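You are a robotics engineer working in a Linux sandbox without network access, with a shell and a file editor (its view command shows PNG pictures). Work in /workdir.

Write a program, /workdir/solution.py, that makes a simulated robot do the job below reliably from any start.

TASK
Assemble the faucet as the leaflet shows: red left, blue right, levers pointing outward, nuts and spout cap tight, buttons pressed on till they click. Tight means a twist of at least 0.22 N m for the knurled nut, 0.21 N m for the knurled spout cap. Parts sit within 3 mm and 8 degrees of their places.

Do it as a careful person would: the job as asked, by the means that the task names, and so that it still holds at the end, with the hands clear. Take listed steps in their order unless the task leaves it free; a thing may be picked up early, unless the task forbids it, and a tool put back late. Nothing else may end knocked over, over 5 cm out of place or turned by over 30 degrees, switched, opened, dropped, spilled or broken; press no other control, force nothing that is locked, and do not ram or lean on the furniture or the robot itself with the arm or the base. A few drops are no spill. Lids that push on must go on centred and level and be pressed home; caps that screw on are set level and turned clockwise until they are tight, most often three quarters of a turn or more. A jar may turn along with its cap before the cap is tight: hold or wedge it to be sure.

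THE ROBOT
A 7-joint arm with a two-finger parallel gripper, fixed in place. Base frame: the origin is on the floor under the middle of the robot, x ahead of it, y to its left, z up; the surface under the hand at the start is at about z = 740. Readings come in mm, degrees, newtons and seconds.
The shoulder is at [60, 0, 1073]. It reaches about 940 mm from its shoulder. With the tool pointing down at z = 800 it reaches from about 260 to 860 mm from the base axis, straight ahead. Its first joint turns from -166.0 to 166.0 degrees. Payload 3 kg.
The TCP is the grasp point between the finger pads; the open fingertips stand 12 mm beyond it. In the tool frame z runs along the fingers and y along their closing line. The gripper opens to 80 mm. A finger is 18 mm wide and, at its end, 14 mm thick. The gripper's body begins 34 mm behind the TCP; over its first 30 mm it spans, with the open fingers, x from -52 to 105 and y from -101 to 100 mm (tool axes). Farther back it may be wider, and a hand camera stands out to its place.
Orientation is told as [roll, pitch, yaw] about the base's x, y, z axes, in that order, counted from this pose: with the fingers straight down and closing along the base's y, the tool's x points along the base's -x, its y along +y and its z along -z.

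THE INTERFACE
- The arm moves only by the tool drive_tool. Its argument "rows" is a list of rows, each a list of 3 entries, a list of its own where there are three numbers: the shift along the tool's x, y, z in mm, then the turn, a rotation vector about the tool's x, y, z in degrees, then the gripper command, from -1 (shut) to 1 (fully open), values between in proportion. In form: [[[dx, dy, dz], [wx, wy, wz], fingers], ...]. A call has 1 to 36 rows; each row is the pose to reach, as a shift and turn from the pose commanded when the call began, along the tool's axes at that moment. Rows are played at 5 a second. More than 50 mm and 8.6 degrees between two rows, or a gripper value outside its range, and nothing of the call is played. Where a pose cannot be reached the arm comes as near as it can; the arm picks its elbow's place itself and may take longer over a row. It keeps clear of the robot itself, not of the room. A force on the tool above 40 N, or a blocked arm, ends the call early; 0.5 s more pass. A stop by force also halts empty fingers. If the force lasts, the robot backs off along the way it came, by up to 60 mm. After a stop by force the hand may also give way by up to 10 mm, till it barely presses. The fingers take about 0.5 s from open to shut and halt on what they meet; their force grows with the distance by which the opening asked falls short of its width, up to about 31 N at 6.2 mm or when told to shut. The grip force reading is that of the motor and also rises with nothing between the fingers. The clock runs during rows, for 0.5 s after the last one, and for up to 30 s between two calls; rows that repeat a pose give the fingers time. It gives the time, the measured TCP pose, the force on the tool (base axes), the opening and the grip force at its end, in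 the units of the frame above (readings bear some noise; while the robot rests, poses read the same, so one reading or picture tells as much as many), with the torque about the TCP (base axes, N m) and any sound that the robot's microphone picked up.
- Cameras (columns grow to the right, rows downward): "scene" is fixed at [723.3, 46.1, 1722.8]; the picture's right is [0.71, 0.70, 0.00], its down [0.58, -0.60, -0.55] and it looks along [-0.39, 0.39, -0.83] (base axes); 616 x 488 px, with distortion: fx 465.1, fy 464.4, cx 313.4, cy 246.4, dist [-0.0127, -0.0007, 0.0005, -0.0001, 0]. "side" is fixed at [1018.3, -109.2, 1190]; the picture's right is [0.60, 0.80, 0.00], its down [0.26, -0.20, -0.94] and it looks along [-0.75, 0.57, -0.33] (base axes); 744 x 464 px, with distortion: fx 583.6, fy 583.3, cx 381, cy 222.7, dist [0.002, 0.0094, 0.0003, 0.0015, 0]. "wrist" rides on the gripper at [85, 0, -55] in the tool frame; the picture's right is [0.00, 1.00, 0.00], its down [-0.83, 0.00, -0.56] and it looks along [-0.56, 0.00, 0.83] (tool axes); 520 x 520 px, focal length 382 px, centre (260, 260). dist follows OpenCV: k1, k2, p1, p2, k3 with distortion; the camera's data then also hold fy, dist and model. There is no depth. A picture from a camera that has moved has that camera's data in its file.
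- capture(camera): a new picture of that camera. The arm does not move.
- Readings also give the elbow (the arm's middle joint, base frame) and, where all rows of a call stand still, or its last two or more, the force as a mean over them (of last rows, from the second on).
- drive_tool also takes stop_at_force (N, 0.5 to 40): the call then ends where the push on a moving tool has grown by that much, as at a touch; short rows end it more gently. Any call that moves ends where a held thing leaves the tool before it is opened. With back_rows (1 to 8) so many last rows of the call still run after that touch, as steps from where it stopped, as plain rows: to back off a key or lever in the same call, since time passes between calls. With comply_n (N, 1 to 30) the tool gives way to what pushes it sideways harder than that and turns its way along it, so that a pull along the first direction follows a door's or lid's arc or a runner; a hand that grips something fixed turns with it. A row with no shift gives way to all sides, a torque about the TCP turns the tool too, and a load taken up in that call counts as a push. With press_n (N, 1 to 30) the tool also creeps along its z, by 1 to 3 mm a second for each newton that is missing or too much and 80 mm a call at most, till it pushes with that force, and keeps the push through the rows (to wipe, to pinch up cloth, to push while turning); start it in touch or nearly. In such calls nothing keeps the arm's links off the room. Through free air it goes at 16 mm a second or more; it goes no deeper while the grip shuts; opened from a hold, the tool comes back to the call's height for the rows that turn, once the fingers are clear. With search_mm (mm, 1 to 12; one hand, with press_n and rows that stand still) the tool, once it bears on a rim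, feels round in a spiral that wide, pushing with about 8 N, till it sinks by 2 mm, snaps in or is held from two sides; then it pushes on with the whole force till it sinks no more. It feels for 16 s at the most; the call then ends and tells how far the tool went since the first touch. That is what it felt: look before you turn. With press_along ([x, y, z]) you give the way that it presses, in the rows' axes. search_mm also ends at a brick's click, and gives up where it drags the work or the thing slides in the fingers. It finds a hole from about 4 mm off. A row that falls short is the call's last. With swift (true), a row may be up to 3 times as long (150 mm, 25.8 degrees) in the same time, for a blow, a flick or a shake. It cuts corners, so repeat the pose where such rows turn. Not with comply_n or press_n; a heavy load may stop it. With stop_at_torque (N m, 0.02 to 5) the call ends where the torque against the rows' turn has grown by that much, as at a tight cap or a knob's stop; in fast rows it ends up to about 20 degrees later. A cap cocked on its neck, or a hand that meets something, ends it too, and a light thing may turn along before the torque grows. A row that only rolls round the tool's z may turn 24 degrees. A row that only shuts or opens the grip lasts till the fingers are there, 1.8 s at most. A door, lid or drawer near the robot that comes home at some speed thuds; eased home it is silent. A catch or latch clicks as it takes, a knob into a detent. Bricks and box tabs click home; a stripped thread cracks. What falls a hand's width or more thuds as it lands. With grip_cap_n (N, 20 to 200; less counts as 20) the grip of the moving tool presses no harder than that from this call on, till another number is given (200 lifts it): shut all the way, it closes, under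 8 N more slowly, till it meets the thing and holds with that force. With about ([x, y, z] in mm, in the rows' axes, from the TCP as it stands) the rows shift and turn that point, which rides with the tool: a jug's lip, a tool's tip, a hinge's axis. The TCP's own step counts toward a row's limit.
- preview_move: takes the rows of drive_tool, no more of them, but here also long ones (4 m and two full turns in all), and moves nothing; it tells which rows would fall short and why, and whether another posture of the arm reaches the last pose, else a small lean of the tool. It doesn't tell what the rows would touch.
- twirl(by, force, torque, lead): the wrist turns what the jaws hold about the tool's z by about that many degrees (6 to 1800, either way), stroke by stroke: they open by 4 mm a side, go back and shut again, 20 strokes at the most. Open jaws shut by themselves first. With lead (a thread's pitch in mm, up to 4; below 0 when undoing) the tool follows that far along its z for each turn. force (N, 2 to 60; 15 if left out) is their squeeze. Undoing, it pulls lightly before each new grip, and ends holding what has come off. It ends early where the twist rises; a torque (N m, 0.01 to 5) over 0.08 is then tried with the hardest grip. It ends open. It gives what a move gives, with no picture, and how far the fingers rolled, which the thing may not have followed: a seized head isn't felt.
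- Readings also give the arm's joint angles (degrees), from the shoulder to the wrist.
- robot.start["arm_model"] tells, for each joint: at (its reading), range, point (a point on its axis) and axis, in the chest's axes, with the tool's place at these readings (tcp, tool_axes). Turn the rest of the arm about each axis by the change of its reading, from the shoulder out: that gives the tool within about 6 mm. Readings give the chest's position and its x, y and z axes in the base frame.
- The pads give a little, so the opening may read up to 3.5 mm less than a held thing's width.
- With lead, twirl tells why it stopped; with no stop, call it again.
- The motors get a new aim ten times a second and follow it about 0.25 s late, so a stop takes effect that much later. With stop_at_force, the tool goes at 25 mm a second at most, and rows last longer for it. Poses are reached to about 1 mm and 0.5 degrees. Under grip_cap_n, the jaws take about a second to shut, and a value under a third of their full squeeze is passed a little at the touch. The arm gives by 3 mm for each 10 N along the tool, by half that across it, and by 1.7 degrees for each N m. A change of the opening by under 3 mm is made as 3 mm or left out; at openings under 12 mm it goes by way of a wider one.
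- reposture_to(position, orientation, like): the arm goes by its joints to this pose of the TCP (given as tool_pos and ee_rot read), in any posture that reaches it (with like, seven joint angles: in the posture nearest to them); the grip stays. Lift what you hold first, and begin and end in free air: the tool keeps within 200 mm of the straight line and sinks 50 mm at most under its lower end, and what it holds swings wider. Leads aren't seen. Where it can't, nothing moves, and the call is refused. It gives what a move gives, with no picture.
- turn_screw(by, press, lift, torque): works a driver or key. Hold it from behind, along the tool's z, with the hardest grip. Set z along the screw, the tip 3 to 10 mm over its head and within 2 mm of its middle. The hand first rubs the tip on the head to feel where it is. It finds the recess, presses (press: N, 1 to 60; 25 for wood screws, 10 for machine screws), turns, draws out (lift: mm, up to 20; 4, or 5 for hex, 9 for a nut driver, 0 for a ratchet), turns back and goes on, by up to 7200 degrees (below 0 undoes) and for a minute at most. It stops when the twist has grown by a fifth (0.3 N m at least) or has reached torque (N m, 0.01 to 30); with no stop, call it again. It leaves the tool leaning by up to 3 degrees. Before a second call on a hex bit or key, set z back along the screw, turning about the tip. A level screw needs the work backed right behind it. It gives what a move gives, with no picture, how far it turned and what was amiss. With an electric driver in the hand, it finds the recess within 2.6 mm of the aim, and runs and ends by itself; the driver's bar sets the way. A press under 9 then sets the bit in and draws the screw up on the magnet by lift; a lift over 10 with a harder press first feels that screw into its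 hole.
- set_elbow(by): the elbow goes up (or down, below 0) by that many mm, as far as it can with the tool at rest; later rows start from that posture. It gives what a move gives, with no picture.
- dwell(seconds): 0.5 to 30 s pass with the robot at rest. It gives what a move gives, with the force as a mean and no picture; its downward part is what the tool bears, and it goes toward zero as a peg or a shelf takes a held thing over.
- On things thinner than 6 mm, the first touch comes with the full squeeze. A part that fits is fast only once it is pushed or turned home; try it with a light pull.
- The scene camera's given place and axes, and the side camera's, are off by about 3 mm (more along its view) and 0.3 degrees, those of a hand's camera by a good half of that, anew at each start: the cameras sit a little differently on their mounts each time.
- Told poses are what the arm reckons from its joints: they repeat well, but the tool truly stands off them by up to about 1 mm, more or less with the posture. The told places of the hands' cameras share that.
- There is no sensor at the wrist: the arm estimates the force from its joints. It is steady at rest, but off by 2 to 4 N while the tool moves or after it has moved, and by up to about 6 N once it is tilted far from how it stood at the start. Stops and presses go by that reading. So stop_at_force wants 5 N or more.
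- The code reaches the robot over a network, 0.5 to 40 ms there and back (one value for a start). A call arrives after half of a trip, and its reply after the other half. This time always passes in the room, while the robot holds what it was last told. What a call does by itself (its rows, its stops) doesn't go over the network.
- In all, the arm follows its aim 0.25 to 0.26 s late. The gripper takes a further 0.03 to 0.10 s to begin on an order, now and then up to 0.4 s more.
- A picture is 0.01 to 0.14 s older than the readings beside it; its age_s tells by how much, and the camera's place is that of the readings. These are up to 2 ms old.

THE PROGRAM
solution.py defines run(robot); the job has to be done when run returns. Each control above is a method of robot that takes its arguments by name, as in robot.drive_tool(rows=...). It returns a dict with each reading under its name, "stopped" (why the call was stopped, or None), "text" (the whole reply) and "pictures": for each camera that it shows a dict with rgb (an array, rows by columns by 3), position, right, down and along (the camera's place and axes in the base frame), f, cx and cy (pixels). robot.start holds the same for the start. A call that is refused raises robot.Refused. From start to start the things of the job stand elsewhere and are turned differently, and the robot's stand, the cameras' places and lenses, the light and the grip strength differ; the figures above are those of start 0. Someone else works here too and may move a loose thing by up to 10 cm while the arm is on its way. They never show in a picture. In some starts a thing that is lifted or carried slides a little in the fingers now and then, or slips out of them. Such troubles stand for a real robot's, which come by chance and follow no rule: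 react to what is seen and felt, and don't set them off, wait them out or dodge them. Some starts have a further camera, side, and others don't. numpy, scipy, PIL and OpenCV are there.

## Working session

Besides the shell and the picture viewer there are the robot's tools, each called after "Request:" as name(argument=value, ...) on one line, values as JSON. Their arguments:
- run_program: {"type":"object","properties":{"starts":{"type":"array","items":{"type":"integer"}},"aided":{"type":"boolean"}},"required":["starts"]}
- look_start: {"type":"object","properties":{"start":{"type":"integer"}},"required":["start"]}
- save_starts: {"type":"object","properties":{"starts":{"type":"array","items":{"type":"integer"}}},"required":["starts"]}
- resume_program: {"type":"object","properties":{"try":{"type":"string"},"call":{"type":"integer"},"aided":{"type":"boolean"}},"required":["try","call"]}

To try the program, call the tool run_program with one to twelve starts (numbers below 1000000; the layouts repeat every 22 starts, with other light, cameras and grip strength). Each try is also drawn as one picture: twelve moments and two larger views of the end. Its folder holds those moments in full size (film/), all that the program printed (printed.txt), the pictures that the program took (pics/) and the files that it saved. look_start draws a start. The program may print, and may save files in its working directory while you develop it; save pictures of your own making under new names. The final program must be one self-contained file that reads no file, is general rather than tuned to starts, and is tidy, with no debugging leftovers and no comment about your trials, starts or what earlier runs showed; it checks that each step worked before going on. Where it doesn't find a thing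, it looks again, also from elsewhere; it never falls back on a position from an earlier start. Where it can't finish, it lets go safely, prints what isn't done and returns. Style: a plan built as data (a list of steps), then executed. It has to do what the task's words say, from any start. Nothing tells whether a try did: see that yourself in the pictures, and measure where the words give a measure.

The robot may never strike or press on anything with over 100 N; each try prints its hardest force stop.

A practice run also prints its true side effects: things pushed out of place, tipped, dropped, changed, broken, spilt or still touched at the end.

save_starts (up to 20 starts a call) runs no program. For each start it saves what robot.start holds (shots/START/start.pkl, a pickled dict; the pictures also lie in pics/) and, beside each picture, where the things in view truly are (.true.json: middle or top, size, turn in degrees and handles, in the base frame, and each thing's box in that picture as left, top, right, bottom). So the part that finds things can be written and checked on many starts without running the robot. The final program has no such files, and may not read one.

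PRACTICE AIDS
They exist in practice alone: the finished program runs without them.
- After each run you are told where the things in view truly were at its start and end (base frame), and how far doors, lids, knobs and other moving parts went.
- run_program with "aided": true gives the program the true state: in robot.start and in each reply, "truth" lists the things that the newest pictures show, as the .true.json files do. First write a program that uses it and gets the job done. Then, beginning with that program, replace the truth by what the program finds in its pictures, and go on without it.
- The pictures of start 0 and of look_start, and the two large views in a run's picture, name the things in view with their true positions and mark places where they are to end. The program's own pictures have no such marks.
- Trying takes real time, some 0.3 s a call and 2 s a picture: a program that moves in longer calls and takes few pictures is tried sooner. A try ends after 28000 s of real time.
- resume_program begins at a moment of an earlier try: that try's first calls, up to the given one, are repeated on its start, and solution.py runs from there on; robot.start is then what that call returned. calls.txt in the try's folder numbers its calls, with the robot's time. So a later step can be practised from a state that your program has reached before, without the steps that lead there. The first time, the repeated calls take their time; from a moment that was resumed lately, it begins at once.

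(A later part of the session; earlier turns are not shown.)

View /workdir/tmp/m.png

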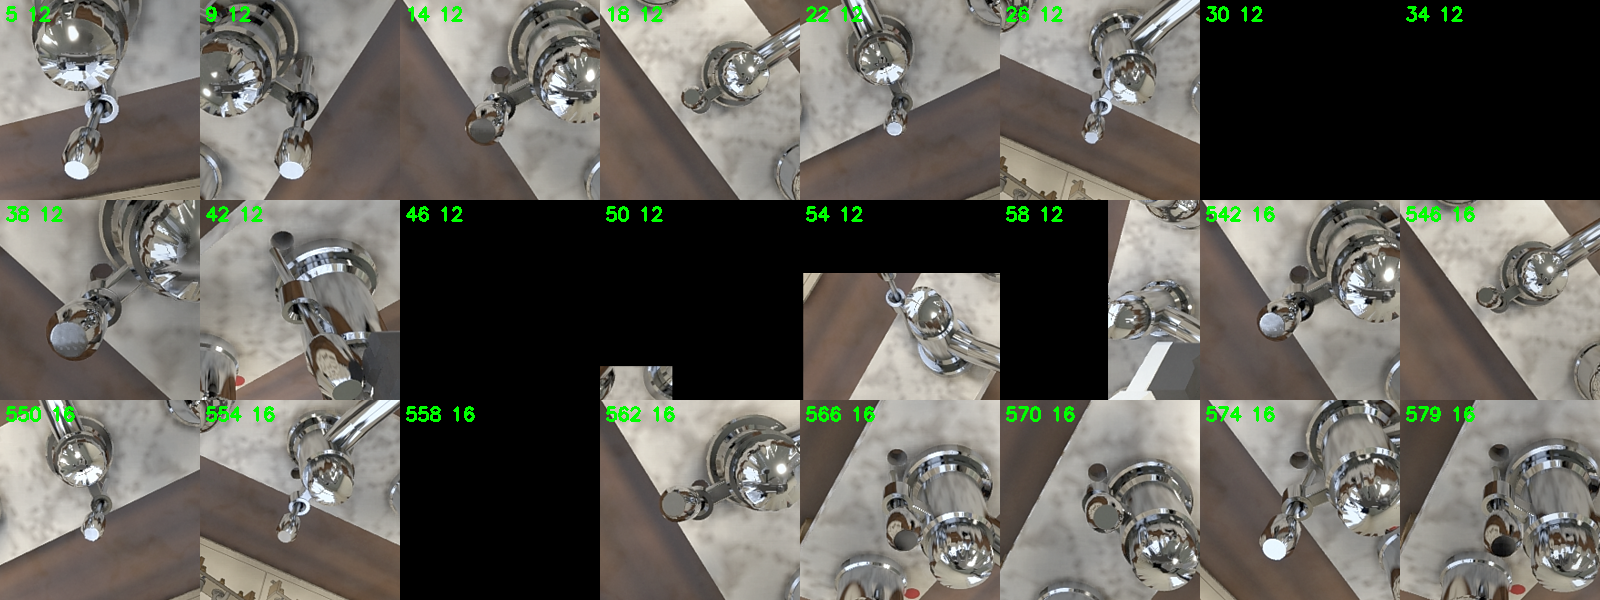

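```bash
cd /workdir; ls; wc -l src/* dev/*.py; ls tries 2>/dev/null | tail -20
```

```text
dev
pics
runs
shots
solution.py
src
start0
tmp
   116 src/a_base.py
   192 src/b_hand.py
   121 src/c_view.py
   194 src/d_shapes.py
   134 src/e_match.py
   214 src/e_parts.py
    74 src/f_room.py
   134 src/g_move.py
   155 src/h_survey.py
   113 src/i_grasp.py
   201 src/j_handle.py
   268 src/k_job.py
    11 src/l_run.py
     4 dev/build.py
   100 dev/e1.py
    21 dev/e2.py
     9 dev/e3.py
    23 dev/e4.py
    43 dev/e5.py
    20 dev/e6.py
   105 dev/e7.py
    27 dev/e8.py
    33 dev/efit.py
    76 dev/env.py
    74 dev/lib0.py
    60 dev/meas.py
    17 dev/q.py
     4 dev/sub.py
    27 dev/t_acc.py
    13 dev/t_bell.py
    23 dev/t_detect.py
    18 dev/t_drop.py
    19 dev/t_feas.py
    26 dev/t_feas2.py
    18 dev/t_grasp.py
    19 dev/t_lie.py
    17 dev/t_mem.py
    13 dev/t_rod.py
    25 dev/t_seat.py
    17 dev/t_tip.py
    93 dev/tail.py
     8 dev/truth.py
    37 dev/x_drop.py
    14 dev/x_job.py
    29 dev/x_nut.py
     7 dev/x_probe.py
    14 dev/x_resume.py
     8 dev/x_survey.py
  2988 total
```

```bash
cd /workdir; cat src/a_base* src/b_hand* src/c_view*
```

```text
"""Assembles the vanity faucet in the order of its leaflet.

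Lengths are in mm, angles in degrees. A pose is a 4 x 4 matrix in the base frame. The deck's frame
has its origin at the foot of the middle shank, x towards the blue valve, y towards the leaflet. A
part's frame has its origin in the middle of its underside, z along its bore, and x along its lever,
keys or tube.
"""
from collections import namedtuple
from functools import cached_property, lru_cache

import cv2
import numpy as np
from scipy.ndimage import maximum_filter1d
from scipy.spatial import ConvexHull
from scipy.spatial.transform import Rotation

UP = np.array([0.0, 0.0, 1.0])
TABLE_Z, TABLE_HALF_LENGTH, TABLE_FRONT, TABLE_BACK = 740.0, 640.0, -280.0, 435.0
DECK_HEIGHT = 72.0
VALVE_X = 102.0


class Trouble(Exception):
    """One attempt at a step went wrong."""


# ------------------------------------------------------------------------------------ geometry

def unit(v):
    v = np.asarray(v, float)
    return v / (np.linalg.norm(v, axis=-1, keepdims=True) + 1e-12)


def ramp(value, low, high):
    return np.clip((value - low) / (high - low), 0, 1)


def wrap(angle, middle=0.0):
    return (angle - middle + 180.0) % 360.0 - 180.0 + middle


def bearing(v):
    return np.degrees(np.arctan2(v[1], v[0]))


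def towards(angle):
    return np.array([np.cos(np.radians(angle)), np.sin(np.radians(angle)), 0.0])


def frame(origin=(0, 0, 0), yaw=0.0, pitch=0.0, roll=0.0):
    pose = np.eye(4)
    pose[:3, :3] = Rotation.from_euler("ZYX", [yaw, pitch, roll], degrees=True).as_matrix()
    pose[:3, 3] = origin
    return pose


FINGERS_DOWN = np.diag([-1.0, 1.0, -1.0, 1.0])


def tool_frame(origin, yaw, pitch=0.0, roll=0.0):
    """With a pitch above zero the hand leans towards its yaw and the camera rises over the TCP."""
    return frame(origin, yaw, pitch, roll) @ FINGERS_DOWN


def tool_angles(pose):
    return Rotation.from_matrix((pose @ FINGERS_DOWN)[:3, :3]).as_euler("ZYX", degrees=True)


def inverse(pose):
    result = np.eye(4)
    result[:3, :3] = pose[:3, :3].T
    result[:3, 3] = -pose[:3, :3].T @ pose[:3, 3]
    return result


def carry(pose, points):
    return np.asarray(points, float) @ pose[:3, :3].T + pose[:3, 3]


def shifted(pose, shift):
    result = pose.copy()
    result[:3, 3] += shift
    return result


def turned(pose, rotvec, about):
    motion = np.eye(4)
    motion[:3, :3] = Rotation.from_rotvec(rotvec, degrees=True).as_matrix()
    motion[:3, 3] = about - motion[:3, :3] @ about
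    return motion @ pose


def nudged(pose, twist):
    motion = np.eye(4)
    motion[:3, :3] = Rotation.from_rotvec(twist[3:], degrees=True).as_matrix()
    motion[:3, 3] = twist[:3]
    return pose @ motion


def difference(start, end):
    """Shift and rotation vector from one pose to another, in the axes of the first."""
    step = inverse(start) @ end
    return step[:3, 3], Rotation.from_matrix(step[:3, :3]).as_rotvec(degrees=True)


def tilt_of(pose):
    return np.degrees(np.arccos(np.clip(pose[2, 2], -1, 1)))


def lattice(*axes):
    return np.stack(np.meshgrid(*axes, indexing="ij"), -1).reshape(-1, len(axes)).astype(float)


def span(half, step):
    count = int(half // step)
    return np.arange(-count, count + 1) * float(step)
# ------------------------------------------------------------------------------- hand and arm

CAMERA_MOUNT = np.array([[0.0, -0.82708, -0.56208, 85.0],
                         [1.0, 0.0, 0.0, 0.0],
                         [0.0, -0.56208, 0.82708, -55.0],
                         [0.0, 0.0, 0.0, 1.0]])
CAMERA_SLANT = 34.2
FINGER_TIP = 12.0
PALM = 34.5
BODY_BOXES = [((-21, 21), (-96, 96), (-42, -PALM)), ((-27, 27), (-102, 102), (-62, -42)),
              ((-33, 33), (-104, 104), (-104, -62)), ((-53, -30), (-19, 19), (-86, -43)),
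              ((72, 115), (-17, 17), (-90, -48)), ((30, 80), (-8, 8), (-104, -68)),
              ((-52, 52), (-52, 52), (-240, -104))]


def finger_boxes(opening):
    """Each box is its ranges along the tool's x, y and z."""
    half = opening / 2
    boxes = [((-9, 9), (half, half + 14.5), (-7, FINGER_TIP)),
             ((-10, 10), (half + 7, half + 21), (-17, -7)),
             ((-11, 11), (half + 10, half + 27), (-PALM, -17))]
    return boxes + [(x, (-y[1], -y[0]), z) for x, y, z in boxes]


def box_skin(boxes, step):
    skins = []
    for box in boxes:
        points = lattice(*[np.linspace(a, b, int(np.ceil((b - a) / step)) + 1) for a, b in box])
        low, high = np.array(box, float).T
        skins.append(points[((points == low) | (points == high)).any(1)])
    return np.vstack(skins)


BODY_SKIN = np.vstack([box_skin(BODY_BOXES[:1], 7), box_skin(BODY_BOXES[1:-1], 11),
                       box_skin(BODY_BOXES[-1:], 26)])
LINK_SKIN = 55 * np.vstack([-UP, *[np.cos(dip) * towards(angle) - np.sin(dip) * UP
                                   for dip in (0, np.pi / 4) for angle in range(0, 360, 45)]])
UPPER_ARM, FOREARM, FOREARM_KINK, WRIST_OFFSET, HAND_LENGTH = 326.6, 392.8, 12.1, 88.0, 207.0

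MAST = np.array([-160.0, 170.0])
FELL_SHORT = "it fell short of its aim"

Posture = namedtuple("Posture", "wrist forearm hinge stretch roll bend twist")


@lru_cache(maxsize=None)
def finger_skin(opening, step=5.0):
    return box_skin(finger_boxes(opening), step)


def riding(poses, points):
    points, poses = points.astype(np.float32), poses.astype(np.float32)
    return points @ poses[:, :3, :3].transpose(0, 2, 1) + poses[:, None, :3, 3]


def posture_for(shoulder, poses):
    """How the arm stands, with its elbow up, at each of the poses."""
    def dot(a, b):
        return (a * b).sum(-1)

    def square_to(v, axis):
        return unit(v - dot(v, axis)[:, None] * axis)

    along = poses[:, :3, 2]
    flange = poses[:, :3, 3] - HAND_LENGTH * along
    offset = square_to(unit((flange - shoulder) * [1, 1, 0]) + 0.3 * UP, along)
    for _ in range(6):
        wrist = flange - WRIST_OFFSET * offset
        stretch, line = np.linalg.norm(wrist - shoulder, axis=1), unit(wrist - shoulder)
        cosine = (stretch ** 2 + FOREARM ** 2 - UPPER_ARM ** 2) / (2 * stretch * FOREARM)
        dip = np.arccos(np.clip(cosine, -1, 1))[:, None] + np.radians(FOREARM_KINK)
        forearm = np.cos(dip) * line - np.sin(dip) * square_to(UP, line)
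        offset = square_to(forearm, along)
    hinge = unit(np.cross(forearm, along))
    roll = np.arccos(np.clip(dot(hinge, unit(np.cross(UP, line))), -1, 1))
    bend = np.arccos(np.clip(dot(forearm, along), -1, 1))
    twist = np.arctan2(dot(offset, poses[:, :3, 1]), -dot(offset, poses[:, :3, 0]))
    return Posture(wrist, forearm, hinge, stretch, np.degrees(roll), np.degrees(bend),
                   wrap(np.degrees(twist), -45))


def line_between(start, end, step, turn=7.5):
    shift, rotvec = difference(start, end)
    count = max(1, int(np.ceil(np.linalg.norm(shift) / step)), int(np.ceil(np.linalg.norm(rotvec) / turn)))
    return [nudged(start, np.append(shift, rotvec) * k / count) for k in range(1, count + 1)]


class Arm:
    """The robot's controls, in poses of the base frame."""

    def __init__(self, robot):
        self.robot, self.reading = robot, robot.start
        self.shoulder = np.add(robot.start["chest position"], robot.start["arm_model"]["point"][1])
        self.mount, self.heard = CAMERA_MOUNT, ""
        self.fingers = min(self.opening / 40 - 1, 1.0)

    @property
    def pose(self):
        roll, pitch, yaw = self.reading["ee_rot"]
        return tool_frame(self.reading["tool_pos"], yaw, pitch, roll)

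    @property
    def opening(self):
        return self.reading["opening"]

    def strain(self, poses):
        """0 where the arm is at ease, 1 or more at the end of its reach or of a joint's range."""
        arm = posture_for(self.shoulder, poses)
        return (np.maximum((arm.stretch - 620) / 94, 0) ** 4 + np.maximum(arm.stretch - 714, 0) / 5
                + np.maximum((330 - arm.stretch) / 90, 0) ** 2
                + np.maximum((40 - arm.bend) / 28, 0) ** 2 + np.maximum((arm.roll - 50) / 60, 0) ** 2
                + np.maximum((abs(arm.twist + 45) - 115) / 42, 0) ** 2
                + np.maximum((290 - np.linalg.norm(arm.wrist[:, :2] - MAST, axis=1)) / 110, 0) ** 2)

    def link_points(self, poses):
        """Points on the undersides of balls that cover the wrist and the forearm."""
        arm = posture_for(self.shoulder, poses)
        return np.concatenate([(arm.wrist + side * arm.hinge - back * arm.forearm)[:, None] + LINK_SKIN
                               for back, sides in ((0, 80), (60, 70), (120, 45), (180, 20), (240, 10))
                               for side in (-sides, 0, sides)], 1)

    def rows(self, path):
        """The path as rows; their turns run on past half a circle."""
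        here, rows, turn = self.pose, [], np.zeros(3)
        for pose in path:
            shift, rotvec = difference(here, pose)
            turn = min(rotvec, rotvec - 360 * unit(rotvec), key=lambda way: np.linalg.norm(way - turn))
            rows.append([shift.tolist(), turn.tolist(), self.fingers])
        return rows

    def drive(self, path, **options):
        self.reading = self.robot.drive_tool(rows=self.rows(path), **options)
        self.heard += str(self.reading.get("heard") or "")
        return self.reading["stopped"]

    def can_follow(self, path):
        picked = np.unique(np.linspace(0, len(path) - 1, 36).round().astype(int))
        try:
            return "would fall short" not in self.robot.preview_move(rows=self.rows([path[k] for k in picked]))
        except self.robot.Refused:
            return False

    def follow(self, waypoints, step=45.0, turn=7.5, **options):
        """Goes through the waypoints. Tells why it was stopped, or None."""
        path = [self.pose]
        for waypoint in waypoints:
            path += line_between(path[-1], waypoint, step, turn)
        for first in range(1, len(path), 22):
            shift, rotvec = difference(self.pose, path[first - 1])
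            if np.linalg.norm(shift) > 4.5 or np.linalg.norm(rotvec) > 1.0 + 7.5 - turn:
                return FELL_SHORT
            if self.drive(path[first:first + 22], **options):
                return self.reading["stopped"]
        shift, rotvec = difference(self.pose, path[-1])
        return FELL_SHORT if np.linalg.norm(shift) > 5 or np.linalg.norm(rotvec) > 2.5 else None

    def settle(self, pose, within=0.5):
        for _ in range(4):
            shift, rotvec = difference(self.pose, pose)
            if np.linalg.norm(shift) < within and np.linalg.norm(rotvec) < 0.6:
                return
            self.follow([pose, pose])

    def reposture(self, pose, like):
        yaw, pitch, roll = tool_angles(pose)
        try:
            self.reading = self.robot.reposture_to(position=pose[:3, 3].tolist(), orientation=[roll, pitch, yaw],
                                                   like=like)
        except self.robot.Refused:
            return FELL_SHORT
        return self.reading["stopped"]

    def open(self, opening):
        self.fingers = float(np.clip(opening / 40 - 1, -1, 1))
        self.drive([self.pose] * 3)

    def photograph(self):
        self.reading = self.robot.dwell(seconds=0.5)
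        picture = self.robot.capture(camera="wrist")["pictures"]["wrist"]
        return View(picture, self.pose, self.mount, self.opening)

    def fixed_view(self):
        return View(self.robot.capture(camera="scene")["pictures"]["scene"])

    def push(self, force, path=None, **options):
        """Presses straight down."""
        return self.drive(path or [self.pose] * 8, press_n=force, press_along=(-self.pose[2, :3]).tolist(), **options)

    def twirl(self, **options):
        self.reading = self.robot.twirl(**options)
        self.fingers = min(self.opening / 40 - 1, 1.0)
        return self.reading["stopped"]
# ------------------------------------------------------------------------------------ pictures

def sample(image, uv, beyond=0):
    """Bilinear look-up at pixel positions of any shape."""
    flat = uv.reshape(-1, 2).astype(np.float32)
    flat = np.vstack([flat, np.zeros((-len(flat) % 1024, 2), np.float32)]).reshape(-1, 1024, 2)
    values = cv2.remap(image, flat, None, cv2.INTER_LINEAR, borderValue=(beyond,) * 4)
    return values.reshape((-1,) + image.shape[2:])[:uv.size // 2].reshape(uv.shape[:-1] + image.shape[2:])


class Chart:
    """Values from -1 to 1 for each pixel, packed into bytes; 0 beyond the border."""

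    def __init__(self, values):
        self.packed = np.round(127 * values + 128).astype(np.uint8)

    def at(self, uv):
        return (sample(self.packed, uv, 128) - np.float32(128)) / 127

    def values(self):
        return (self.packed - np.float32(128)) / 127


def edge_field(image, softness=0.035):
    """Direction of the edge at each pixel as a doubled-angle vector, of length 1 at a clear edge."""
    gx = cv2.Sobel(image, cv2.CV_32F, 1, 0, scale=1 / 8)
    gy = cv2.Sobel(image, cv2.CV_32F, 0, 1, scale=1 / 8)
    xx, yy, xy = (gx * gx).mean(-1), (gy * gy).mean(-1), (gx * gy).mean(-1)
    return np.dstack([xx - yy, 2 * xy]) / (xx + yy + softness ** 2)[..., None]


class View:
    """A picture and the place it was taken from."""

    def __init__(self, picture, tool=None, mount=None, opening=80.0):
        self.picture, self.rgb = picture, np.asarray(picture["rgb"], np.uint8)
        self.focal = np.array([picture["f"], picture.get("fy", picture["f"])])
        self.centre = np.array([picture["cx"], picture["cy"]])
        self.tool, self.opening, self.covers = tool, opening, []
        if tool is None:
            self.pose = np.eye(4)
            self.pose[:3] = np.array([picture[k] for k in ("right", "down", "along", "position")]).T
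        else:
            self.pose = tool @ mount

    @property
    def eye(self):
        return self.pose[:3, 3]

    def without(self, covers):
        """The same view, blind wherever one of these convex sets of points shows."""
        view = View(self.picture, self.tool, self.tool is not None and inverse(self.tool) @ self.pose, self.opening)
        view.covers = list(covers)
        return view

    def project(self, points):
        local = (points - self.eye) @ self.pose[:3, :3]
        return self.centre + self.focal * local[..., :2] / np.maximum(local[..., 2:], 1.0)

    def pixels(self, points):
        return np.clip(self.project(points), -3e4, 3e4).round().astype(np.int32)

    def on_plane(self, uv, z):
        flat = (np.asarray(uv, float) - self.centre) / self.focal
        ray = np.concatenate([flat, np.ones(flat.shape[:-1] + (1,))], -1) @ self.pose[:3, :3].T
        return self.eye + ray * (z - self.eye[2]) / np.minimum(ray[..., 2:], -1e-3)

    def pixel_size(self, point):
        return max((point - self.eye) @ self.pose[:3, 2], 1.0) / self.focal[0]

    def shows(self, points):
        return sample(self.unhidden, self.project(points)) == 1

    @cached_property
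    def unhidden(self):
        """1 where the picture shows the room, 0 on the fingers and at its border."""
        mask = np.zeros(self.rgb.shape[:2], np.uint8)
        mask[3:-3, 3:-3] = 1
        fingers = [] if self.tool is None else finger_boxes(self.opening)
        for corners in [carry(self.tool, lattice(*box)) for box in fingers] + self.covers:
            cv2.fillConvexPoly(mask, cv2.convexHull(self.pixels(corners)), 0)
        return cv2.erode(mask, np.ones((5, 5), np.uint8))

    def smooth(self):
        return cv2.GaussianBlur(self.rgb.astype(np.float32), (0, 0), 0.7)

    def masked(self, layers):
        """The layers where the room shows, and as a last layer where that is."""
        return np.dstack([layers, np.ones_like(self.unhidden)]) * self.unhidden[..., None]

    @cached_property
    def edges_by_roughness(self):
        edges = self.masked(edge_field(np.log(self.smooth() + 20)))
        return [Chart(edges), *[Chart(cv2.GaussianBlur(edges, (0, 0), blur)) for blur in (1.0, 2.2)]]

    def strong_edges(self):
        """Near 1 at edges that are much stronger than wood grain."""
        return np.linalg.norm(edge_field(np.log(self.smooth() + 20), 0.08), axis=-1) * self.unhidden

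    @cached_property
    def busy(self):
        return Chart(cv2.blur(self.strong_edges(), (21, 21)))

    @cached_property
    def colours(self):
        """How much each pixel looks like each material, from 0 to 1."""
        smooth = self.smooth()
        red, green, blue = np.moveaxis(np.log(smooth + 8), -1, 0)
        warm, yellow = red - green, green - blue
        maps = {"red": ramp(warm - yellow, 0.35, 0.65) * ramp(warm, 0.5, 0.7),
                "blue": ramp(blue - red, 0.35, 0.65),
                "brass": ramp(yellow - warm, 0.15, 0.35) * ramp(yellow, 0.35, 0.55),
                "pale": ramp(-abs(red - blue), -0.5, -0.3) * ramp(smooth.min(-1), 60, 100)}
        return {name: Chart(self.masked(layer)) for name, layer in maps.items()}

    def blobs(self, colour, smallest=3):
        """Middles and areas, in pixels, of the patches of one colour."""
        mask = (self.colours[colour].values()[..., 0] > 0.5).astype(np.uint8)
        _, _, stats, middles = cv2.connectedComponentsWithStats(mask)
        keep = stats[1:, cv2.CC_STAT_AREA] >= smallest
        return middles[1:][keep], stats[1:, cv2.CC_STAT_AREA][keep]
```

```bash
cd /workdir; cat src/d_shapes* src/e_match*
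```

```text
# -------------------------------------------------------------------------------------- shapes

def circle(radius, z, x=0.0, y=0.0):
    angles = np.radians(np.arange(0, 361, 10))
    return np.column_stack([x + radius * np.cos(angles), y + radius * np.sin(angles), 0 * angles + z])


def rectangle(x, y, z):
    return lattice(x, y, [z])[[0, 1, 3, 2, 0]]


def square(width, z):
    return rectangle((-width / 2, width / 2), (-width / 2, width / 2), z)


def spread(line, step):
    """Evenly spaced points on a polyline, and its direction at each."""
    legs = np.diff(line, axis=0)
    marks = np.append(0, np.cumsum(np.linalg.norm(legs, axis=1)))
    count = max(int(marks[-1] / step), 4)
    wanted = (np.arange(count) + 0.5) * marks[-1] / count
    leg = np.searchsorted(marks, wanted) - 1
    directions = unit(legs[leg])
    return line[leg] + (wanted - marks[leg])[:, None] * directions, directions


class Solid:
    """A convex body, given by its corners."""

    def __init__(self, corners, colour=None):
        self.corners, self.colour = np.asarray(corners, float), colour
        self.low, self.high = self.corners.min(0), self.corners.max(0)
        self.middle = (self.low + self.high) / 2
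        self.radius = np.linalg.norm(self.corners - self.middle, axis=1).max()

    @cached_property
    def faces(self):
        return np.unique(ConvexHull(self.corners).equations.round(4), axis=0)

    def distance(self, points):
        return (points @ self.faces[:, :3].T + self.faces[:, 3]).max(-1)

    def tops(self, pose, spots):
        """Height of its top over each spot (x, y), and 0 beside it."""
        normals = self.faces[:, :3] @ pose[:3, :3].T
        room = normals @ pose[:3, 3] - self.faces[:, 3] - spots @ normals[:, :2].T
        upper = normals[:, 2] > 1e-3
        tops = (room[:, upper] / normals[upper, 2]).min(1)
        return np.where((room - tops[:, None] * normals[:, 2] > -0.5).all(1), tops, 0)

    def hides(self, eye, points):
        rays = unit(points - eye)
        hidden = np.linalg.norm(np.cross(rays, self.middle - eye), axis=1) < self.radius
        if hidden.any():
            offsets = self.faces[:, 3] + 0.3
            first = self.faces[:, :3] @ eye + offsets
            last = points[hidden] @ self.faces[:, :3].T + offsets
            crossing = first / (first - last + 1e-9)
            enters = np.where(first > last, crossing, 0).max(1)
            leaves = np.where(first > last, 1, crossing).min(1)
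            hidden[hidden] = enters < leaves
        return hidden

    def outline(self, eye):
        ahead = unit(self.middle - eye)
        across = np.linalg.svd(ahead[None])[2][1:]
        rays = self.corners - eye
        flat = 1000 * rays @ across.T / np.maximum(rays @ ahead, 1.0)[:, None]
        order = cv2.convexHull(flat.astype(np.float32), returnPoints=False)[:, 0]
        return self.corners[np.append(order, order[0])]


def lathed(profile, colour=None, at=(0, 0)):
    return Solid(np.vstack([circle(radius, z, *at) for radius, z in profile]), colour)


def block(x, y, z, colour=None):
    return Solid(lattice(x, y, z), colour)


def pipe(start, end, colour=None):
    """A cone between two balls (x, z, radius) in the part's middle plane."""
    ball = np.vstack([circle(np.cos(a), np.sin(a))[:-1:2] for a in np.radians(span(90, 22.5))])
    ends = [np.array([x, 0, z]) + radius * ball[:, [0, 2, 1]] for x, z, radius in (start, end)]
    return Solid(np.vstack(ends), colour)


Sketch = namedtuple("Sketch", "points tangents weight paints")


class Shape:
    """Convex solids, and lines on their faces that show as edges. underside: radii of circles there."""

    def __init__(self, solids, lines=(), outlined=True, underside=()):
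        self.solids, self.lines, self.outlined = list(solids), list(lines), outlined
        self.underside = [circle(radius, 0) for radius in underside]
        self.corners = np.vstack([solid.corners for solid in self.solids])
        self.middle = (self.corners.min(0) + self.corners.max(0)) / 2
        self.radius = np.linalg.norm(self.corners - self.middle, axis=1).max()

    @cached_property
    def hub(self):
        """Those of its solids that stand on its axis."""
        return Shape([solid for solid in self.solids if abs(solid.middle[:2]).max() < 0.1])

    def hides(self, pose, eye, points, but=None):
        eye, points = carry(inverse(pose), eye), carry(inverse(pose), points)
        hidden = np.zeros(len(points), bool)
        if (np.linalg.norm(np.cross(unit(points - eye), self.middle - eye), axis=1) < self.radius).any():
            for solid in self.solids:
                if solid is not but:
                    hidden |= solid.hides(eye, points)
        return hidden

    def sketch(self, pose, view, step, others=()):
        """The edges and coloured spots that a view should show; others are things in the way."""
        def in_sight(points, but=None):
            hidden = self.hides(pose, view.eye, points, but)
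            for other in others:
                hidden |= other.shape.hides(other.pose, view.eye, points)
            return ~hidden

        eye = carry(inverse(pose), view.eye)
        outlines = [spread(solid.outline(eye), step) for solid in self.solids]
        lines = self.lines + (self.underside if eye[2] < 0 else [])
        edges = [spread(line, step) for line in lines] + (outlines if self.outlined else [])
        points = carry(pose, np.vstack([edge[0] for edge in edges]))
        tangents = np.vstack([edge[1] for edge in edges]) @ pose[:3, :3].T
        own = ~self.hides(pose, view.eye, points)
        seen = in_sight(points)
        paints = []
        for solid, (rim, _) in zip(self.solids, outlines):
            if solid.colour:
                spots = carry(pose, rim[::2] + 0.35 * (solid.middle - rim[::2]))
                paints.append((solid.colour, spots[in_sight(spots, solid)]))
        return Sketch(points[seen], tangents[seen], 1 / max(own.sum(), 1), paints)


def cartridge_shape(colour):
    keys = [block(x, (-2, 2), (19, 23)) for x in ((-15, -9), (9, 15))]
    return Shape([lathed([(10, 0), (10, 30)], colour), lathed([(6.25, 30), (6.25, 52)], "brass"),
                  block((-4, 4), (-4, 4), (52, 72)), lathed([(3, 72), (3, 80)]), *keys],
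                 [circle(10, 30), circle(6.25, 52), square(8, 72), circle(3, 80)])


def button_shape(colour):
    return Shape([lathed([(9.5, 0), (9.5, 9.7), (6.5, 11.2), (2, 12)], colour)], underside=(9.2, 3.3))


SPOUT_TUBE = [(14, 22, 10.2), (38, 30, 10.2), (75, 51, 8.8), (91, 52, 8.5), (101, 45.5, 8.5), (108, 33, 8.5)]
LEVER_HUB = lathed([(13.5, 0), (13.5, 16.7), (12.15, 18)])
SPOUT_HUB = lathed([(18.5, 0), (18.5, 44.6), (17.1, 46)])
SHAPES = {
    "ring": Shape([lathed([(27, 0), (27, 7.6), (25.6, 9)])], [circle(25.6, 9), circle(16.33, 9)],
                  underside=(26.7, 16.8)),
    "nut": Shape([lathed([(20.3, 0), (20.3, 19), (19.2, 20)], "brass")],
                 [circle(19.2, 20), circle(7, 20)], underside=(20, 16.8)),
    "bell": Shape([lathed([(24.3, 0), (24.3, 24), (22.5, 32), (18.5, 40), (12.65, 47)])],
                  [circle(12.65, 47), circle(6.86, 47)], underside=(24, 21.3)),
    "lever": Shape([LEVER_HUB, pipe((14, 11, 3.5), (24, 11, 3.5)), pipe((27, 11, 4.2), (53, 11, 5.5), "pale")],
                   [circle(12.15, 18), square(8.2, 18), square(8.4, 0)], underside=[13.2]),
    "red cartridge": cartridge_shape("red"),
    "blue cartridge": cartridge_shape("blue"),
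    "red button": button_shape("red"),
    "blue button": button_shape("blue"),
    "cap": Shape([lathed([(15, 0), (15, 13), (12.5, 16.5), (8, 19), (2, 20)])], [circle(13.5, 16.7)],
                 underside=(14.7, 6.8)),
    "rod": Shape([lathed([(2.5, 0), (2.5, 69)]), lathed([(4.5, 69), (7, 74), (7, 83), (4.5, 88)])],
                 [circle(4.5, 88)]),
    "spout": Shape([SPOUT_HUB, lathed([(20.5, 0), (20.5, 4)]), lathed([(7.5, 30.5), (7.5, 40.5)], at=(-35, 0)),
                    *[pipe(a, b) for a, b in zip(SPOUT_TUBE, SPOUT_TUBE[1:])]],
                   [circle(17.1, 46), square(14.5, 46), square(14.5, 0), circle(7.5, 40.5, -35),
                    circle(5, 40.5, -35)], underside=[20.2]),
}
DECK_X, DECK_Y = (-150.2, 150.2), (-45.3, 58.4)
DECK_TOP = rectangle(DECK_X, DECK_Y, 0)
FITTINGS = [*[lathed([(16, 0), (16, 24.2)], "brass", (x, 0)) for x in (-VALVE_X, VALVE_X)],
            lathed([(16, 0), (16, 6.8)]), block((-7, 7), (-7, 7), (7, 52), "brass"), lathed([(5.9, 52), (5.9, 68)])]
DECK_FROM_AFAR = Shape([block(DECK_X, DECK_Y, (-1, 0), "pale"), *FITTINGS], [DECK_TOP], outlined=False)
DOTS = {"red": (-VALVE_X, -36), "blue": (VALVE_X, -36)}
DECK = Shape([block(DECK_X, DECK_Y, (-DECK_HEIGHT, 0)), *FITTINGS,
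              *[lathed([(6.25, 0), (6.25, 0.1)], colour, at) for colour, at in DOTS.items()]],
             [DECK_TOP, *[circle(6.25, 0.1, *at) for at in DOTS.values()], circle(5.45, 0, 0, 35), circle(5.9, 67.9),
              *[circle(radius, z, x) for radius, z in ((15.37, 25.9), (10.53, 24.4)) for x in (-VALVE_X, VALVE_X)]],
             outlined=False)
TRAY = Shape([block((-50, 141), (-25, 99), (0, 6)), block((-14, 14), (-14, 14), (6, 45)),
              block((-50, 54), (43, 89), (6, 18.5)), block((94, 106), (44, 56), (6, 35))],
             [circle(10.5, 18.5, -25.5, 65), circle(10.5, 18.5, 29.5, 65), circle(3.5, 45)])
LEAFLET = Shape([Solid([(x, y, z) for x in (-209, 209) for y, z in ((0, 0), (135, 272), (270, 0))], "pale")],
                [np.array([[-209, 0, 0], [209, 0, 0], [209, 135, 272], [-209, 135, 272], [-209, 0, 0]], float)],
                outlined=False)
SHAPES.update(deck=DECK, tray=TRAY, leaflet=LEAFLET)


# ------------------------------------------------------------------------------------ matching

def image_normals(view, sketch):
    uv = view.project(sketch.points)
    return uv, unit(view.project(sketch.points + 0.2 * sketch.tangents) - uv)[:, ::-1] * [1, -1]


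def marks_of(shape, pose, views, shifts=np.zeros((1, 3)), others=(), rough=0):
    """How well the views show the shape at each shift from the pose, from 0 to 1."""
    hits, seen = np.zeros((2, len(shifts)))
    painted = {}
    for view in views:
        step = rough * max(shape.radius / 12, 2.0) or max(2 * view.pixel_size(pose[:3, 3]), shape.radius / 50)
        sketch = shape.sketch(pose, view, step, others)
        if len(sketch.points) < 4:
            continue
        across, down = image_normals(view, sketch)[1].T
        expected = np.column_stack([across * across - down * down, 2 * across * down])
        field = view.edges_by_roughness[rough].at(view.project(sketch.points + shifts[:, None]))
        hits += (field[..., :2] * expected).sum((1, 2)) * sketch.weight
        seen += field[..., 2].sum(1) * sketch.weight
        for colour, spots in sketch.paints:
            if len(spots):
                found = view.colours[colour].at(view.project(spots + shifts[:, None])).sum(1)
                painted[colour] = painted.get(colour, 0) + found
    marks = np.maximum(hits, 0) / np.maximum(seen, np.clip(0.6 * len(views), 0.6, 1.4))
    for found in painted.values():
        marks *= np.minimum(1.0, 0.15 + 1.7 * (found[:, 0] + 0.3) / (found[:, 1] + 0.6))
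    return marks


def sweep(shape, poses, views, shifts, others=(), rough=1):
    """The best mark and pose among the poses, each tried at all shifts."""
    marks = np.array([marks_of(shape, pose, views, shifts, others, rough) for pose in poses])
    best, shift = np.unravel_index(marks.argmax(), marks.shape)
    return marks.max(), shifted(poses[best], shifts[shift])


def by_mark(found):
    return found[0]


def level_shifts(half, step, heights=(0,)):
    return lattice(span(half, step), span(half, step), heights)


def yawed(pose, angles):
    return [turned(pose, angle * UP, pose[:3, 3]) for angle in angles]


def climb(shape, pose, views, others):
    """Betters a rough pose by small turns and shifts, as long as its mark rises."""
    for angle, step, rough in ((9, 3, 2), (4.5, 1.5, 1), (2.5, 1, 1)):
        turns, shifts, best = np.vstack([np.eye(3), -np.eye(3), [0, 0, 0]]), lattice(*[span(2, 1)] * 3), 0
        for _ in range(6):
            poses = [turned(pose, angle * turn, carry(pose, shape.middle)) for turn in turns]
            mark, pose = sweep(shape, poses, views, step * shifts, others, rough)
            if mark < best + 0.003:
                break
            best = mark
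    return pose


def edge_planes(shape, pose, view, reach, others):
    """Model points, and for each the plane through the eye and the edge found near it.

    The normals are scaled so that distances from the planes come out in pixels."""
    sketch = shape.sketch(pose, view, max(2.5 * view.pixel_size(pose[:3, 3]), shape.radius / 80), others)
    if len(sketch.points) < 4:
        return np.zeros((0, 3)), np.zeros((0, 3)), np.zeros(0), np.zeros(0)
    uv, normals = image_normals(view, sketch)
    offsets = span(reach + 1, 0.5)
    profile = sample(view.smooth(), uv[:, None] + offsets[:, None] * normals[:, None])
    slope = np.linalg.norm(profile[:, 2:] - profile[:, :-2], axis=-1) / (profile[:, 1:-1].mean(-1) + 60)
    before, middle, after = slope[:, :-2], slope[:, 1:-1], slope[:, 2:]
    peaks = (middle >= before) & (middle > after)
    merit = peaks * np.minimum(middle, 0.25) * np.exp(-(offsets[2:-2] / reach) ** 2)
    best = np.arange(len(uv)), merit.argmax(1)
    bend = np.minimum(before - 2 * middle + after, -1e-6)
    misses = offsets[2:-2][best[1]] + 0.25 * ((before - after) / bend)[best] * peaks[best]
    weights = np.clip((middle * peaks)[best] / 0.1 - 0.3, 0, 1) * view.shows(sketch.points)
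    moved = [view.project(sketch.points + 0.1 * axis) - uv for axis in np.eye(3)]
    gradients = np.column_stack([10 * (shift * normals).sum(1) for shift in moved])
    return sketch.points, gradients, misses, weights


def twist_rows(points, gradients, pose):
    """Change of each miss with a shift and a turn (degrees) in the axes of the pose."""
    turning = np.radians(np.cross(points - pose[:3, 3], gradients))
    return np.hstack([gradients @ pose[:3, :3], turning @ pose[:3, :3]])


def robust_step(rows, misses, weights, doubt, so_far, reach):
    """One least-squares step that leaves stray edges out and keeps near the first guess."""
    scaled = rows * doubt
    step = np.zeros(len(doubt))
    for _ in range(6):
        trust = weights / (1 + ((misses - scaled @ step) / (0.3 * reach)) ** 2) ** 2
        step = np.linalg.solve(scaled.T @ (trust[:, None] * scaled) + np.eye(len(doubt)),
                               scaled.T @ (trust * misses) - so_far / np.maximum(doubt, 1e-9))
    return step * doubt


def fit(shape, pose, views, doubt, others=(), pivot=None, reaches=(3, 2.5, 2, 1.5, 1.5)):
    """Draws a pose onto the edges. doubt: its spread along and about the axes of the pivot."""
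    pivot = pose if pivot is None else pivot
    held = inverse(pivot) @ pose
    so_far = np.zeros(6)
    for reach in reaches if views else ():
        found = [edge_planes(shape, pivot @ held, view, reach, others) for view in views]
        points, gradients, misses, weights = map(np.concatenate, zip(*found))
        step = robust_step(twist_rows(points, gradients, pivot), misses, weights,
                           np.array(doubt, float), so_far, reach)
        pivot, so_far = nudged(pivot, step), so_far + step
    return pivot @ held


def fit_deck_and_mount(deck, mount, views):
    """The deck's pose and the camera's place on the hand, from views of the deck from all round."""
    doubt = np.array([10, 10, 5, 0.1, 0.1, 3, 3, 3, 3, 0.4, 0.4, 0.4])
    so_far = np.zeros(12)
    for reach in (8, 6, 4, 3, 2, 1.5, 1.5):
        found = []
        for view in views:
            points, gradients, misses, weights = edge_planes(DECK, deck, view, reach, ())
            rows = np.hstack([twist_rows(points, gradients, deck), -twist_rows(points, gradients, view.pose)])
            found.append((rows, misses, weights))
        step = robust_step(*map(np.concatenate, zip(*found)), doubt, so_far, reach)
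        deck, mount, so_far = nudged(deck, step[:6]), nudged(mount, step[6:]), so_far + step
        for view in views:
            view.pose = view.tool @ mount
    return deck, mount
```

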